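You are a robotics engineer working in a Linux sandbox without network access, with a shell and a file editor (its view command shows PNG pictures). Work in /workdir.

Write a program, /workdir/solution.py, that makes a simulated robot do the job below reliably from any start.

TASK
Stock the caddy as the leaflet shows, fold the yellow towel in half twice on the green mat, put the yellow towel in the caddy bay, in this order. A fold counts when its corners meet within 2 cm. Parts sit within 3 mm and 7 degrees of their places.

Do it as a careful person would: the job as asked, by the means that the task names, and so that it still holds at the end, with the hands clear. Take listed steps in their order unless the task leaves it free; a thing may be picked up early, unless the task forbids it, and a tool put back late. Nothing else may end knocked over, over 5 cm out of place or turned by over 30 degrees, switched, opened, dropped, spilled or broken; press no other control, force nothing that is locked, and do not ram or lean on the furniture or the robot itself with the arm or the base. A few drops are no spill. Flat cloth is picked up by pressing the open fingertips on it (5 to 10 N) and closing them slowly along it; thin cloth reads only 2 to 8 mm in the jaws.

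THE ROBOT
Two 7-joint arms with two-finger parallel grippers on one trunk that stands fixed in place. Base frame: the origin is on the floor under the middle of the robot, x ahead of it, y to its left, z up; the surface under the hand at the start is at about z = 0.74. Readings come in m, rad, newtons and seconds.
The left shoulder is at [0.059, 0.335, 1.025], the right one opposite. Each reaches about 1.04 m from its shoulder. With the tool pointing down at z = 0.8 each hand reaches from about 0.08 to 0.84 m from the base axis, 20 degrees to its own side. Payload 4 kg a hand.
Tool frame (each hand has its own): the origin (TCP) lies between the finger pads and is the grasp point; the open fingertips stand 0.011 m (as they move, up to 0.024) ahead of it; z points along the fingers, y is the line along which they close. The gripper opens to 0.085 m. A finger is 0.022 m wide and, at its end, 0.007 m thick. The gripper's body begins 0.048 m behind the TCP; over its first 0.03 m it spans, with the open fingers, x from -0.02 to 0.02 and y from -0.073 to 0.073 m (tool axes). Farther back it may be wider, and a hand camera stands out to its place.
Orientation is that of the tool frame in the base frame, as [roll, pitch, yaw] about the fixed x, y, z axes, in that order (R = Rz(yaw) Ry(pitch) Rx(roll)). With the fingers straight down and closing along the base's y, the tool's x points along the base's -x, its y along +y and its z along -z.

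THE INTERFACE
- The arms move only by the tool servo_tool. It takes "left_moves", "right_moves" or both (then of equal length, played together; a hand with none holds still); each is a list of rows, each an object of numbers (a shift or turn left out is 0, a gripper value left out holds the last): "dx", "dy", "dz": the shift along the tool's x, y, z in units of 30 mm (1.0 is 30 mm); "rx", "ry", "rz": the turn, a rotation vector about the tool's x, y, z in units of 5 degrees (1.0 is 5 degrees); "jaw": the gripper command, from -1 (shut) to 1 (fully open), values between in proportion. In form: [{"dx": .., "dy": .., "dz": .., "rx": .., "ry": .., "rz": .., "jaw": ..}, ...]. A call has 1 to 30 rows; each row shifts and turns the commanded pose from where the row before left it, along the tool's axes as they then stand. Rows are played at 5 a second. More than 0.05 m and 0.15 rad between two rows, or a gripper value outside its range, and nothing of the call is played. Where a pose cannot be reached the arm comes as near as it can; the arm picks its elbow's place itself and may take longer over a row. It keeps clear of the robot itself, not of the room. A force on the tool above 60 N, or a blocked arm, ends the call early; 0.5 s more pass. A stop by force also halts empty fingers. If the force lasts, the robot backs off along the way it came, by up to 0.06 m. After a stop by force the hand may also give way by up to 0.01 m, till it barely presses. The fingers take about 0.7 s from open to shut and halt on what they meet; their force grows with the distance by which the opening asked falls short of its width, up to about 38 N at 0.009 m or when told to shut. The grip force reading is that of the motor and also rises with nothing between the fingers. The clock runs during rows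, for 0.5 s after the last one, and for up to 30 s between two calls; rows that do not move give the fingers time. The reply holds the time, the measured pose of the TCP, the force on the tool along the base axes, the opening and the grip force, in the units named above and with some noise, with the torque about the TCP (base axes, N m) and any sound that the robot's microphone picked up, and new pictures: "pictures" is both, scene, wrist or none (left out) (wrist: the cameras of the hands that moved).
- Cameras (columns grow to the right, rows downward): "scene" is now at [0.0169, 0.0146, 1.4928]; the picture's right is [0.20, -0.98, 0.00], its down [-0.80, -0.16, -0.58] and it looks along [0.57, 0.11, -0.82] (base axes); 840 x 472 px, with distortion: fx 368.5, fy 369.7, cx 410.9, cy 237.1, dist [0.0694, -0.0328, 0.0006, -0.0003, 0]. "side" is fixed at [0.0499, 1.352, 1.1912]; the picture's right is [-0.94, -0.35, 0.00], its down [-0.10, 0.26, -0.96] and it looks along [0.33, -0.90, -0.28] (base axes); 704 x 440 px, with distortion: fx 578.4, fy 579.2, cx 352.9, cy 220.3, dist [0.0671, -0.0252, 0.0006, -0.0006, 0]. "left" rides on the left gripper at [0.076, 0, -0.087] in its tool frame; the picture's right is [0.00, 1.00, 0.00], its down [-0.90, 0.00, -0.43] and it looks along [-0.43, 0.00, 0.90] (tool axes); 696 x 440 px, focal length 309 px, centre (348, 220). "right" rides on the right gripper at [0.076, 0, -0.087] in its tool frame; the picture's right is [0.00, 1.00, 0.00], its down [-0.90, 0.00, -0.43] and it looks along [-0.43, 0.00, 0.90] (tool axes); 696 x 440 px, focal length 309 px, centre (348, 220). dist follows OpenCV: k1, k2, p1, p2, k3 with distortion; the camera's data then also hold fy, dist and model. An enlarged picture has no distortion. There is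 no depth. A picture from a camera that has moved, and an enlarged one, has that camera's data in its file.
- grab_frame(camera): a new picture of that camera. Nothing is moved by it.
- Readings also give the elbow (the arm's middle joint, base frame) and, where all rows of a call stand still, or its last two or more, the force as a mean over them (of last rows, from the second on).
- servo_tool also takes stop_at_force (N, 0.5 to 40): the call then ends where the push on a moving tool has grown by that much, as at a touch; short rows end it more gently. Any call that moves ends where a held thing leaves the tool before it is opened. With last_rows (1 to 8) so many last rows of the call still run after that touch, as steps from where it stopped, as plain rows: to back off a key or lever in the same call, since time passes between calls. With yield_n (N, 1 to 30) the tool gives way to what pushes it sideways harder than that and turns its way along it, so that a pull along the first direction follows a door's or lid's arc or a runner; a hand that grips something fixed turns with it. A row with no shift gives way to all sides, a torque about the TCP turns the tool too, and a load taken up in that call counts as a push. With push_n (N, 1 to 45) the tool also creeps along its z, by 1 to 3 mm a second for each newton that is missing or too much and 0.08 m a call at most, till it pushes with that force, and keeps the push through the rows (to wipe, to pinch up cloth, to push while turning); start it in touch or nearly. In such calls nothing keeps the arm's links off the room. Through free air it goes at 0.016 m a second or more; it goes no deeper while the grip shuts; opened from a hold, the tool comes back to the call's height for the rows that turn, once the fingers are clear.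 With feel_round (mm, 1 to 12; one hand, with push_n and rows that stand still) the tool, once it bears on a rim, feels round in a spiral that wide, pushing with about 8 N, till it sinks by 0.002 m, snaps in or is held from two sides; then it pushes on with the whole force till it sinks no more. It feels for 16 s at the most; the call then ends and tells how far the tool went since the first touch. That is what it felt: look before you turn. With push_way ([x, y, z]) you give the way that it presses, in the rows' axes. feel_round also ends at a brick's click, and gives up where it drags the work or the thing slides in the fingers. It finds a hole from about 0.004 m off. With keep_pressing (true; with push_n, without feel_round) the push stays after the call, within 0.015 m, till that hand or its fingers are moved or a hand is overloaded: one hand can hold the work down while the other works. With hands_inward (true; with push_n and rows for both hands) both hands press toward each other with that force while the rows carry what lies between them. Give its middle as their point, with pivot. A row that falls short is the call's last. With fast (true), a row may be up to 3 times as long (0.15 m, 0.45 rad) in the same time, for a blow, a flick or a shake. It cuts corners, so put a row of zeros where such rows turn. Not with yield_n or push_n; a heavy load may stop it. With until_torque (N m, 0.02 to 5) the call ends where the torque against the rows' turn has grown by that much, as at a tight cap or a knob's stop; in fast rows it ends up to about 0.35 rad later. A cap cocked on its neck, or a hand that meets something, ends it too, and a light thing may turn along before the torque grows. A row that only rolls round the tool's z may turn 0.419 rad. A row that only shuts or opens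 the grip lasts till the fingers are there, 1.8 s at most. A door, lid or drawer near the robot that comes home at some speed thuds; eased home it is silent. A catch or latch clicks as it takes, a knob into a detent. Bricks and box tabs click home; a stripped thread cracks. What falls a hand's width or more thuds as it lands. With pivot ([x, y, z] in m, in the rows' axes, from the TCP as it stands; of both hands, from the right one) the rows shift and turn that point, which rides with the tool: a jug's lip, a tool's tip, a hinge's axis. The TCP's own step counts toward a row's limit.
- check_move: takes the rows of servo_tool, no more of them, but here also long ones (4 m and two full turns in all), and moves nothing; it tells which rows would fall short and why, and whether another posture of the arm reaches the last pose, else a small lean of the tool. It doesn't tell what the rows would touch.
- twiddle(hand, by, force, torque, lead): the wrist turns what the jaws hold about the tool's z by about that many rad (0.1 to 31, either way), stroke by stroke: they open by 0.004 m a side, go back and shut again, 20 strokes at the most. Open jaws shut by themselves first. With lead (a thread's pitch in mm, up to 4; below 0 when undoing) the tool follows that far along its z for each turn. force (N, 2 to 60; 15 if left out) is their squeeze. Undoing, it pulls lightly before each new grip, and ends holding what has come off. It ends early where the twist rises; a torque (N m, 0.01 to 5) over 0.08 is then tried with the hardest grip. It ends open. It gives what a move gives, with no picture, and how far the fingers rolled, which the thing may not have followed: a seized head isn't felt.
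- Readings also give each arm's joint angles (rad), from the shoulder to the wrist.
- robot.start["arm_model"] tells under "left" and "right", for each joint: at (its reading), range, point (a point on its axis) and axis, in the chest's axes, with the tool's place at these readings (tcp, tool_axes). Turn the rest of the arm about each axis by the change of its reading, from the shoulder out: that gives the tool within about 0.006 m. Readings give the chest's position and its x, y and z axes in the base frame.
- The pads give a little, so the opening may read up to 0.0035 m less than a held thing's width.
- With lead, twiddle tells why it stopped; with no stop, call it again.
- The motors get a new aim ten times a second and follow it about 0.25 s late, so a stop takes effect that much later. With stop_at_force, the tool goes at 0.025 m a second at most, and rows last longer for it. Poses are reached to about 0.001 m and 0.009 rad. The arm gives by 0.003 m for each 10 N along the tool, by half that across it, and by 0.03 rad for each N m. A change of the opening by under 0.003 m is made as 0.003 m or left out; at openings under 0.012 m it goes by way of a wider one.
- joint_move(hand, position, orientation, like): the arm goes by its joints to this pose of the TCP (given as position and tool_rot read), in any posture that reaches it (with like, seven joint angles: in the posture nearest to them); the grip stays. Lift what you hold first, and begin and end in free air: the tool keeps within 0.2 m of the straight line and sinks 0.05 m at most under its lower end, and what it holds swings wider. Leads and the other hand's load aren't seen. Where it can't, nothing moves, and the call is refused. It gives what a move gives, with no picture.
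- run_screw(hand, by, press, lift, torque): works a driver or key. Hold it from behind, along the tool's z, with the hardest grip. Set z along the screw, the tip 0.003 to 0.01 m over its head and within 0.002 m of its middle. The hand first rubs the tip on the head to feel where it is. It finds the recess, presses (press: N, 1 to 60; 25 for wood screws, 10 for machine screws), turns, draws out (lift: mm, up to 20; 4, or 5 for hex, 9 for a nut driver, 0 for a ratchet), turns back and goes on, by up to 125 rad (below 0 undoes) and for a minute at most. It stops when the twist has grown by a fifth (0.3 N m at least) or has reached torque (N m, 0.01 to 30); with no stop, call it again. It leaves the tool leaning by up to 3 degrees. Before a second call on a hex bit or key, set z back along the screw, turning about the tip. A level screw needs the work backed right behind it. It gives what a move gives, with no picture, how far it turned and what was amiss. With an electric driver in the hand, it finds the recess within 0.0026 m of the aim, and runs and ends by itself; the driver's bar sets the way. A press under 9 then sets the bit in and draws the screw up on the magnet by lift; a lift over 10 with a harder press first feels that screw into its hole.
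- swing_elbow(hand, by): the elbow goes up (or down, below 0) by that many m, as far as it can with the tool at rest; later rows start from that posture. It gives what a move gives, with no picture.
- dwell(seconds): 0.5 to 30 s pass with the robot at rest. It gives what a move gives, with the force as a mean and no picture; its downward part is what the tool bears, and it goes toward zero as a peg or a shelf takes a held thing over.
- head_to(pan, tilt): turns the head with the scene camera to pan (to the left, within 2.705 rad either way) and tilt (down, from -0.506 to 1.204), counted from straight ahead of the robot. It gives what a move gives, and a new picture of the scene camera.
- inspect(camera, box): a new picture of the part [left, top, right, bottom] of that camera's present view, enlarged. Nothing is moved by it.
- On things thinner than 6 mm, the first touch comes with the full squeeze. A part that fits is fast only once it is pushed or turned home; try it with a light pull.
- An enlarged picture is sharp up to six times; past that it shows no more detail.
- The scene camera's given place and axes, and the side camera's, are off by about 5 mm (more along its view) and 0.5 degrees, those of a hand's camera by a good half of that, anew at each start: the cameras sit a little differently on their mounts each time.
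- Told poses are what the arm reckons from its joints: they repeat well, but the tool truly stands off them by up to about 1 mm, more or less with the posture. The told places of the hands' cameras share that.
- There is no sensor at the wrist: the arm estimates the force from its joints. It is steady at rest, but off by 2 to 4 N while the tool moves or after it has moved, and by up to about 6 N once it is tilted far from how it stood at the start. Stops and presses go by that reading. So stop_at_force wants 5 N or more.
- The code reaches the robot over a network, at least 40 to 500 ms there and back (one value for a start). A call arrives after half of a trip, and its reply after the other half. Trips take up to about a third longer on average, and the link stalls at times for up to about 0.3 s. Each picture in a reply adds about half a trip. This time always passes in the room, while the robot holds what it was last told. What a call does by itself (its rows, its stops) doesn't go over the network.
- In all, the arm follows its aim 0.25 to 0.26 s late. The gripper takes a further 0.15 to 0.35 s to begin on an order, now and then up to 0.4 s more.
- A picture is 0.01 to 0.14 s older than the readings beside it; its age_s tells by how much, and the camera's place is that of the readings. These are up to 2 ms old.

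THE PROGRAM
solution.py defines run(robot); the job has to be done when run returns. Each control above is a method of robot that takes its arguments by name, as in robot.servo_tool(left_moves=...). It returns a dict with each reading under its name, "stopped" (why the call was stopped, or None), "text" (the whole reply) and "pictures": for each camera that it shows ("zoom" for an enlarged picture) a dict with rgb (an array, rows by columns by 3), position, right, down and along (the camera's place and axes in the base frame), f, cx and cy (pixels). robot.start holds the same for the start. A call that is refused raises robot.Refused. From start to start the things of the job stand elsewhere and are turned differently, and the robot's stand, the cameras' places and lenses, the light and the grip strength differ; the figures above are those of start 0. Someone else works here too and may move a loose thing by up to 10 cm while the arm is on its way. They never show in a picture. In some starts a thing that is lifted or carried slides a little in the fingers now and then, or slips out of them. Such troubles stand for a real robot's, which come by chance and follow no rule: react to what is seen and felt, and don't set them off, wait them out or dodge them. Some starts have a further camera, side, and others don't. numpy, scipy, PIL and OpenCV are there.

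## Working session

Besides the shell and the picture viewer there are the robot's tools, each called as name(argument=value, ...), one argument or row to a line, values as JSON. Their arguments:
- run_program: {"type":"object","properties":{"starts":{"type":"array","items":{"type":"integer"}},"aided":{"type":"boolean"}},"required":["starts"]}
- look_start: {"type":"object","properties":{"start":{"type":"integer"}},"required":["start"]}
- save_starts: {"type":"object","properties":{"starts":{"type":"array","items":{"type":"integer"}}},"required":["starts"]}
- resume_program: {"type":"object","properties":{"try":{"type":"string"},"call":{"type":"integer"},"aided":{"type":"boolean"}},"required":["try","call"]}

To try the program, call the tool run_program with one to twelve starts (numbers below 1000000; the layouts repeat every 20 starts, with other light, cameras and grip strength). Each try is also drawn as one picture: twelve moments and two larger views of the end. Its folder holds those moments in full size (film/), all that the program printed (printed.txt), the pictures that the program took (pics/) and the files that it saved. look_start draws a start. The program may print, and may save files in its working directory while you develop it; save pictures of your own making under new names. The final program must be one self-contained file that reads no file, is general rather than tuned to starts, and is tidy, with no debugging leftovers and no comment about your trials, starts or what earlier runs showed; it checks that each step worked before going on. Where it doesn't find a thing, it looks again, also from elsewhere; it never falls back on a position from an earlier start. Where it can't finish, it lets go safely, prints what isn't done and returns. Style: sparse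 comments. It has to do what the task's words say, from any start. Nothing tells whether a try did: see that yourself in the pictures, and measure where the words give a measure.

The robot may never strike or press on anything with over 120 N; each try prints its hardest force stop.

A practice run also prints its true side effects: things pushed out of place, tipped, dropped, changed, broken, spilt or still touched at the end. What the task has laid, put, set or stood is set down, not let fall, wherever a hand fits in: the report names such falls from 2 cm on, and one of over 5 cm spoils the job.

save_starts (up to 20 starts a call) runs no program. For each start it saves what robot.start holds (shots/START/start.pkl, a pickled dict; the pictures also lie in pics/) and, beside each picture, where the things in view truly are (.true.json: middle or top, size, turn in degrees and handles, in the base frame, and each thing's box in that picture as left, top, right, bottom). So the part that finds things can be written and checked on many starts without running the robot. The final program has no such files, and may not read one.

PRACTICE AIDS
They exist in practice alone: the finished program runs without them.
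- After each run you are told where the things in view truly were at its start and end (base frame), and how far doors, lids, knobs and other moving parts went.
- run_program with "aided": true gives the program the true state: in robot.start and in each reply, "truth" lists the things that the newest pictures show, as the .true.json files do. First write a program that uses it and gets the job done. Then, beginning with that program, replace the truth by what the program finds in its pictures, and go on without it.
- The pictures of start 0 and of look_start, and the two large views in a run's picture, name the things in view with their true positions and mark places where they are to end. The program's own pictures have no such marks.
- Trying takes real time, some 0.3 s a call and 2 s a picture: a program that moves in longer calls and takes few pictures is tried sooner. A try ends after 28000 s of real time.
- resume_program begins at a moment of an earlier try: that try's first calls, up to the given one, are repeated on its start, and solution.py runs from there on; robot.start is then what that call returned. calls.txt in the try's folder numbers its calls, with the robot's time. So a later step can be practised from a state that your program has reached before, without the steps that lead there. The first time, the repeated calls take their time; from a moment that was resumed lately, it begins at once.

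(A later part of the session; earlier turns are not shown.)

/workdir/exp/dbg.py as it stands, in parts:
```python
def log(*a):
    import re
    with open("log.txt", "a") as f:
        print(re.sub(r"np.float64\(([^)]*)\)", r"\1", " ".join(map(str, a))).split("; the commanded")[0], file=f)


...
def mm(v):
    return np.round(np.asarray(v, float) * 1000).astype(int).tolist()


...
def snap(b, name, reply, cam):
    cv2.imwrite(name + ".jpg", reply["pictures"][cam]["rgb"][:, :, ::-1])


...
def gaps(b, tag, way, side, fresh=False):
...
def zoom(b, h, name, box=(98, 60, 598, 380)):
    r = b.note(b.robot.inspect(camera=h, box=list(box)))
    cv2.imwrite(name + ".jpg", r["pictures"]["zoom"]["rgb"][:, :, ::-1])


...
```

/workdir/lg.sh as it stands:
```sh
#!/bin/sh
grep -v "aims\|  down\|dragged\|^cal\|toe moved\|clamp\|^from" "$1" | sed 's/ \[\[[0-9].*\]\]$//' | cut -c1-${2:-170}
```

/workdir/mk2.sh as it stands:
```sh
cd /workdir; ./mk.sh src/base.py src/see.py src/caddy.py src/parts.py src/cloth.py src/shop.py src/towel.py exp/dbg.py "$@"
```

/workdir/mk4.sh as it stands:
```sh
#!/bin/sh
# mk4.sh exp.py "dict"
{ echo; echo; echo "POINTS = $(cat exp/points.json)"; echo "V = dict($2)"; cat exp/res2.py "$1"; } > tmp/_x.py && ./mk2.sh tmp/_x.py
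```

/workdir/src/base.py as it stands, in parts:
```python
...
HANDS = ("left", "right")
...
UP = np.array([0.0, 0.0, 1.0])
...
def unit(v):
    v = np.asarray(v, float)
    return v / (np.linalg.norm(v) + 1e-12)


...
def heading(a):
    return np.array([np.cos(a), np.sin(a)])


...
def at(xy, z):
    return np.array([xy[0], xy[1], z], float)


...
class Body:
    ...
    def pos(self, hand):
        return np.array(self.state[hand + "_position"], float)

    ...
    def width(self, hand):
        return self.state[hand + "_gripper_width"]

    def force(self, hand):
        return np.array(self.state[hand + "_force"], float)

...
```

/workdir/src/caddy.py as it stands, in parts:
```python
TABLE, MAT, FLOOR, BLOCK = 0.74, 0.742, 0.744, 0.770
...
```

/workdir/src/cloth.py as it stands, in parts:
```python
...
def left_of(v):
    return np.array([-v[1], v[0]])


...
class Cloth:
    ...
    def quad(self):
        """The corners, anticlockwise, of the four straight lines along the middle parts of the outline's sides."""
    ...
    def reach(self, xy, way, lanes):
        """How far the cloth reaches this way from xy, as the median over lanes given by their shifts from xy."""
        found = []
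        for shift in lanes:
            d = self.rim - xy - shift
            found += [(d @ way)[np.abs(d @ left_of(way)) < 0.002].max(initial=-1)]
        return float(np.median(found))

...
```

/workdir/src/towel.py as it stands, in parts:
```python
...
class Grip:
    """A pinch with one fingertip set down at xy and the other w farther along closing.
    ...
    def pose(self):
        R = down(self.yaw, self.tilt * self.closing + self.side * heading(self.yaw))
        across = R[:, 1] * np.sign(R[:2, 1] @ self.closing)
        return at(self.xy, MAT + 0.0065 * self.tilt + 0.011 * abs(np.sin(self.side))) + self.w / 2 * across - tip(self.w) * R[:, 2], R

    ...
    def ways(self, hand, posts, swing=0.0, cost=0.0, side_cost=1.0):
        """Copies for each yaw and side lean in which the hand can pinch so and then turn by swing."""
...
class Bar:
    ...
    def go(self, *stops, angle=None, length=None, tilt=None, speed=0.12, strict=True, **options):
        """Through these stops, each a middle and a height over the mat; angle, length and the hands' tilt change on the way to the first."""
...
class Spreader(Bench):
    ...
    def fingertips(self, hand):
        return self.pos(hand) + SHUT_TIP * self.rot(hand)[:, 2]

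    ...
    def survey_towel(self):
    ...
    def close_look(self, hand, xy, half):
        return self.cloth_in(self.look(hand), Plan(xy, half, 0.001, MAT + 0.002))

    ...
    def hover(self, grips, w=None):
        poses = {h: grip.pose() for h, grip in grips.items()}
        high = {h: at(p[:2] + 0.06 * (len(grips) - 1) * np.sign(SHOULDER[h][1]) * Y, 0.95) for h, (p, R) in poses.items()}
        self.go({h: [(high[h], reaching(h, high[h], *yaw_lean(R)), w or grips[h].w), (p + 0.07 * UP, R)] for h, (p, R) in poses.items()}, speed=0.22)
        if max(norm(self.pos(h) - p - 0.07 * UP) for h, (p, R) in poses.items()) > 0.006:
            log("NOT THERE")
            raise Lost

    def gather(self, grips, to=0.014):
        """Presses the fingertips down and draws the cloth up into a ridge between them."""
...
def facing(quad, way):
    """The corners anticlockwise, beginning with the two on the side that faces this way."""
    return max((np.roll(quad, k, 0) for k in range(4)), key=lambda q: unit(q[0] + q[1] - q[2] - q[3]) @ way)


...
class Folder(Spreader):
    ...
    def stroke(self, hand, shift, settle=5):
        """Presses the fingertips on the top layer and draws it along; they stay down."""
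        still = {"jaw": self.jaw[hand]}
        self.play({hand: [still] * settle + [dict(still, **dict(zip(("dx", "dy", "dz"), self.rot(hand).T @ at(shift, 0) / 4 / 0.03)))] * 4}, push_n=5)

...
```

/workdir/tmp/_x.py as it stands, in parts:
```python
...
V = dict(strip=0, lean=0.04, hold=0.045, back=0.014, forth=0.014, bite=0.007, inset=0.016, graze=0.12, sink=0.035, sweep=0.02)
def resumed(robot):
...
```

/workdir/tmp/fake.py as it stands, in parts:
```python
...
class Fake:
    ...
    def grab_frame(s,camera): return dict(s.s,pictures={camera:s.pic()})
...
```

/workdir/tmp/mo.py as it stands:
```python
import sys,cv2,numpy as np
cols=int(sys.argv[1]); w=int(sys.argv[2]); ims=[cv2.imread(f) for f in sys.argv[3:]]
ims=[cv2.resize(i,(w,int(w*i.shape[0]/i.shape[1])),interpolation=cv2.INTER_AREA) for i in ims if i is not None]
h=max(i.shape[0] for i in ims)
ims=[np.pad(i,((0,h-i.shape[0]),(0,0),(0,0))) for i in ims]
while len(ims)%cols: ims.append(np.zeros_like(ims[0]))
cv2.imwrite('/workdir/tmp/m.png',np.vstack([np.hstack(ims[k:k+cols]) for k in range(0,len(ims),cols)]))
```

resume_program(
  try="084_start7",
  call=90,
  aided=true,
)

```text
start 7: the program ran to its end; ended at 260 s after 37 calls; force stops 0; side effects: none; picture: runs/087_start7/film.png
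truly, at the start (base frame, m): mix oil bottle middle [0.442, -0.335, 0.789], turned -63.0 degrees; mix oil bottle middle [0.577, -0.186, 0.789], turned -117.0 degrees; fuel stabilizer bottle middle [0.526, -0.339, 0.796], turned -91.0 degrees; grease jar middle [0.51, -0.231, 0.769], turned -170.0 degrees; plug socket middle [0.308, -0.17, 0.771], turned 0.0 degrees; long spark plug middle [0.36, -0.182, 0.787], turned 0.0 degrees; long spark plug middle [0.36, -0.23, 0.787], turned 0.0 degrees; tire gauge middle [0.36, -0.278, 0.808], turned 0.0 degrees; yellow towel middle [0.529, 0.277, 0.76], its own corners [[0.533, 0.291, 0.743], [0.453, 0.226, 0.746], [0.455, 0.21, 0.757], [0.662, 0.313, 0.744]], 28% lying open; green mat top [0.5, 0.335, 0.742], turned -90.0 degrees; caddy bay top [0.419, -0.01, 0.744], turned -90.0 degrees; tractor caddy middle [0.475, -0.01, 0.757], turned -90.0 degrees; leaflet middle [0.828, -0.079, 0.873], turned -98.0 degrees
truly, at the end (base frame, m): mix oil bottle middle [0.442, -0.335, 0.789], turned -63.0 degrees; mix oil bottle middle [0.577, -0.186, 0.789], turned -117.0 degrees; fuel stabilizer bottle middle [0.526, -0.339, 0.796], turned -91.0 degrees; grease jar middle [0.51, -0.231, 0.769], turned -170.0 degrees; plug socket middle [0.308, -0.17, 0.771], turned 0.0 degrees; long spark plug middle [0.36, -0.182, 0.787], turned 0.0 degrees; long spark plug middle [0.36, -0.23, 0.787], turned 0.0 degrees; tire gauge middle [0.36, -0.278, 0.808], turned 0.0 degrees; yellow towel middle [0.457, 0.275, 0.751], its own corners [[0.562, 0.33, 0.744], [0.563, 0.319, 0.745], [0.441, 0.37, 0.743], [0.457, 0.371, 0.743]], 31% lying open; green mat top [0.5, 0.335, 0.742], turned -90.0 degrees; caddy bay top [0.419, -0.01, 0.744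], turned -90.0 degrees; tractor caddy middle [0.475, -0.01, 0.757], turned -90.0 degrees; leaflet middle [0.828, -0.079, 0.873], turned -98.0 degrees
```

```bash
cd /workdir && ./lg.sh runs/087_start7/log.txt; python3 tmp/mo.py 3 600 runs/087_start7/zh*.jpg runs/087_start7/hang*.jpg runs/087_start7/it02.jpg
```

```text
=== 1 203.9 folds 1 area 0.53 box [173, 306] short [6, 0, 0, 8] stray 6 0.51
   gaps now [((2, 1), [-2, 0, 1]), ((0, 3), [0, -5, 0])]
   strip [(3.68, -0.05), (3.68, -0.45)]
   edge -2 -4
   gaps drawn [((0, 3), [-2, 5, 1]), ((2, 1), [-2, 0, 2])]
   widths [0.0016, 0.0439]
   gaps back [((0, 3), [-13, 18, 6]), ((1, 2), [-7, -17, 0])]
   pinched line [0.0023]
   gaps both [((0, 3), [-11, 18, 5]), ((2, 1), [4, 16, 1])]
   widths [0.0016, 0.0023]
   gaps hanging [((0, 1), [-7, -25, 2]), ((2, 3), [15, 116, 0])]
   gaps laid [((0, 1), [-15, 0, 1]), ((2, 3), [11, 17, 2])]
   gaps fold2 [((0, 1), [-11, 1, 1]), ((2, 3), [1, 16, 0])]
=== 2 259.1 folds 2 area 0.33 box [202, 208] short [0, 128, 1, 3] stray 41 0.31
   gaps now [((0, 1), [-11, 1, 1]), ((2, 3), [1, 16, 0])]
   square [202, 208] depth 48
   square top [0, -1] tips 13 all 13 tip [35, -18]
```

View /workdir/tmp/m.png

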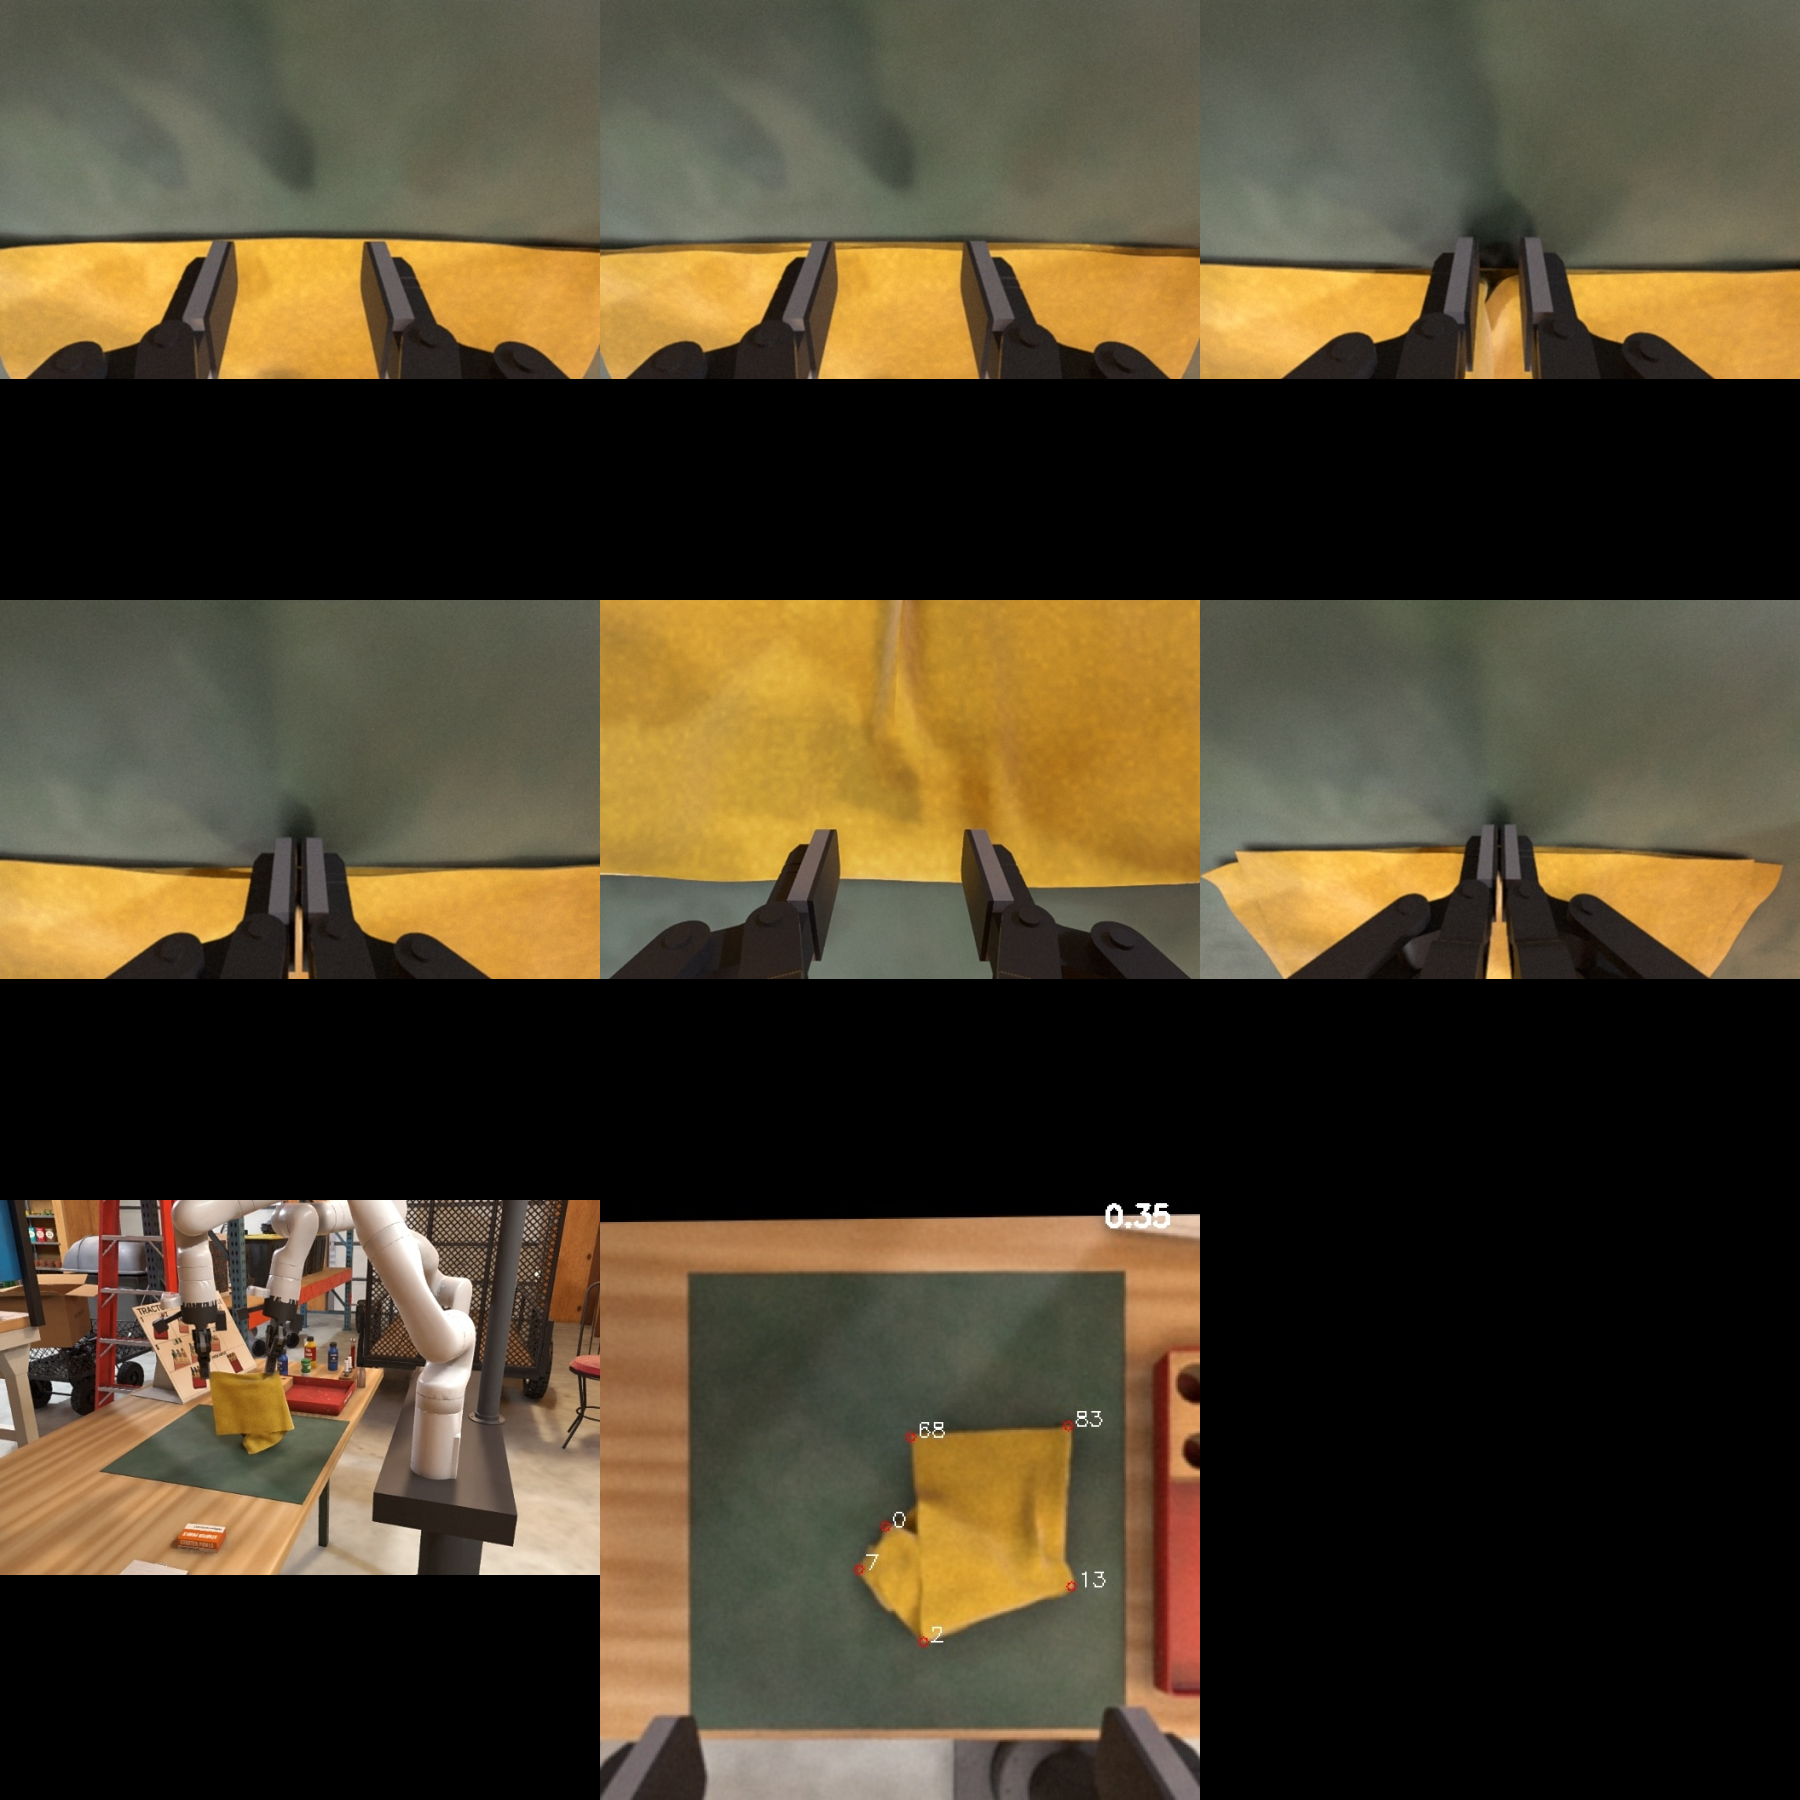

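```bash
cd /workdir && cat > exp/s6.py <<'EOF'


def run(robot):
    b = self = resumed(robot)
    b.folds, b.round = 1, 1
    cloth = b.survey_towel()
    a, b_, c, d = facing(cloth.quad(), X)
    out = unit(a + b_ - c - d)
    along = left_of(out)

    def middle(xy, way):
        ahead, behind = (cloth.reach(xy, s * along, np.outer(np.linspace(0.012, 0.05, 8), -way)) for s in (1, -1))
        xy = xy + (ahead - behind) / 2 * along
        return xy + way * cloth.reach(xy, way, np.outer(np.linspace(-0.008, 0.008, 3), along))

    def edge():
        close = self.close_look("left", far, 0.08)
        return close.reach(far - 0.04 * out, out, np.outer(np.linspace(-0.02, 0.02, 5), along)) - 0.04

    far, near, posts = middle((a + b_) / 2, out), middle((c + d) / 2, -out), self.posts()
    left = min([g for g in Grip(far + 0.004 * out - 0.022 * along, along, 0.044).ways("left", posts) if g.side * heading(g.yaw) @ out > 0.04], key=lambda g: g.cost)
    self.hover({"left": left})
    e = edge()
    log("edge", mm(e))
    left.xy = far + (e + 0.011 - 0.007) * out - 0.022 * along
    home = left.pose()[0]
    for k, (depth, shift) in enumerate(V["drags"]):
        self.go({"left": [(home + at(-(depth - 0.007) * out, z),) for z in (0.025, 0.007)]}, speed=0.08)
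        self.stroke("left", -shift * out)
        log("stroked", mm((self.pos("left") - home) @ at(out, 0)), mm(self.fingertips("left")[2] - MAT), self.force("left"))
        zoom(self, "left", "zh%02d_a" % k, (0, 0, 696, 440))
        self.go({"left": [(self.pos("left") + 0.012 * UP,), (home + 0.012 * UP,)]}, speed=0.08)
        zoom(self, "left", "zh%02d_b" % k, (0, 0, 696, 440))
        log("edge", mm(edge()))
        gaps(self, "drawn", out, along, True)
    self.gather({"left": left})
    zoom(self, "left", "zh10_a", (0, 0, 696, 440))
    self.go({"left": [(self.pos("left") + z / 1000 * UP, None, 0.0) for z in (1, 1.5, 2, 2.5, 3, 3.5, 4, 4)]})
    log("   widths", [self.width(h) for h in HANDS])
    zoom(self, "left", "zh10_b", (0, 0, 696, 440))
    gaps(self, "pinched", out, along, True)
    snap(self, "zh11", self.robot.grab_frame(camera="right"), "right")
EOF
./mk4.sh exp/s6.py 'strip=0, drags=[(0.015, 0.012), (0.027, 0.012)]'
```

```text
(no output)
```

resume_program(
  try="084_start7",
  call=90,
  aided=true,
)

```text
start 7: the program ran to its end; ended at 229 s after 25 calls; force stops 0; side effects: caddy towel is still touched; picture: runs/088_start7/film.png
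truly, at the start (base frame, m): mix oil bottle middle [0.442, -0.335, 0.789], turned -63.0 degrees; mix oil bottle middle [0.577, -0.186, 0.789], turned -117.0 degrees; fuel stabilizer bottle middle [0.526, -0.339, 0.796], turned -91.0 degrees; grease jar middle [0.51, -0.231, 0.769], turned -170.0 degrees; plug socket middle [0.308, -0.17, 0.771], turned 0.0 degrees; long spark plug middle [0.36, -0.182, 0.787], turned 0.0 degrees; long spark plug middle [0.36, -0.23, 0.787], turned 0.0 degrees; tire gauge middle [0.36, -0.278, 0.808], turned 0.0 degrees; yellow towel middle [0.529, 0.277, 0.76], its own corners [[0.533, 0.291, 0.743], [0.453, 0.226, 0.746], [0.455, 0.21, 0.757], [0.662, 0.313, 0.744]], 28% lying open; green mat top [0.5, 0.335, 0.742], turned -90.0 degrees; caddy bay top [0.419, -0.01, 0.744], turned -90.0 degrees; tractor caddy middle [0.475, -0.01, 0.757], turned -90.0 degrees; leaflet middle [0.828, -0.079, 0.873], turned -98.0 degrees
truly, at the end (base frame, m): mix oil bottle middle [0.442, -0.335, 0.789], turned -63.0 degrees; mix oil bottle middle [0.577, -0.186, 0.789], turned -117.0 degrees; fuel stabilizer bottle middle [0.526, -0.339, 0.796], turned -91.0 degrees; grease jar middle [0.51, -0.231, 0.769], turned -170.0 degrees; plug socket middle [0.308, -0.17, 0.771], turned 0.0 degrees; long spark plug middle [0.36, -0.182, 0.787], turned 0.0 degrees; long spark plug middle [0.36, -0.23, 0.787], turned 0.0 degrees; tire gauge middle [0.36, -0.278, 0.808], turned 0.0 degrees; yellow towel middle [0.481, 0.339, 0.745], its own corners [[0.475, 0.5, 0.748], [0.622, 0.271, 0.743], [0.621, 0.246, 0.743], [0.47, 0.502, 0.748]], 50% lying open; green mat top [0.5, 0.335, 0.742], turned -90.0 degrees; caddy bay top [0.419, -0.01, 0.744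], turned -90.0 degrees; tractor caddy middle [0.475, -0.01, 0.757], turned -90.0 degrees; starter pawl box middle [0.4, 0.7, 0.75], turned 7.0 degrees; leaflet middle [0.828, -0.079, 0.873], turned -98.0 degrees
```

```bash
cd /workdir && ./lg.sh runs/088_start7/log.txt; python3 tmp/mo.py 2 800 runs/088_start7/zh0*.jpg runs/088_start7/zh10*.jpg; cat tmp/mo.py
```

```text
edge -2
stroked -18 1 [1.7 2.1 4. ]
edge -5
   gaps drawn [((0, 3), [-5, 4, 0]), ((2, 1), [-1, -2, 1])]
stroked -30 1 [1.7 2.  4.4]
edge -4
   gaps drawn [((0, 3), [-4, 5, 0]), ((2, 1), [-1, -1, 2])]
   widths [0.0, 0.0407]
   gaps pinched [((0, 3), [-3, 4, 0]), ((1, 2), [-14, -21, 0])]
import sys,cv2,numpy as np
cols=int(sys.argv[1]); w=int(sys.argv[2]); ims=[cv2.imread(f) for f in sys.argv[3:]]
ims=[cv2.resize(i,(w,int(w*i.shape[0]/i.shape[1])),interpolation=cv2.INTER_AREA) for i in ims if i is not None]
h=max(i.shape[0] for i in ims)
ims=[np.pad(i,((0,h-i.shape[0]),(0,0),(0,0))) for i in ims]
while len(ims)%cols: ims.append(np.zeros_like(ims[0]))
cv2.imwrite('/workdir/tmp/m.png',np.vstack([np.hstack(ims[k:k+cols]) for k in range(0,len(ims),cols)]))
```

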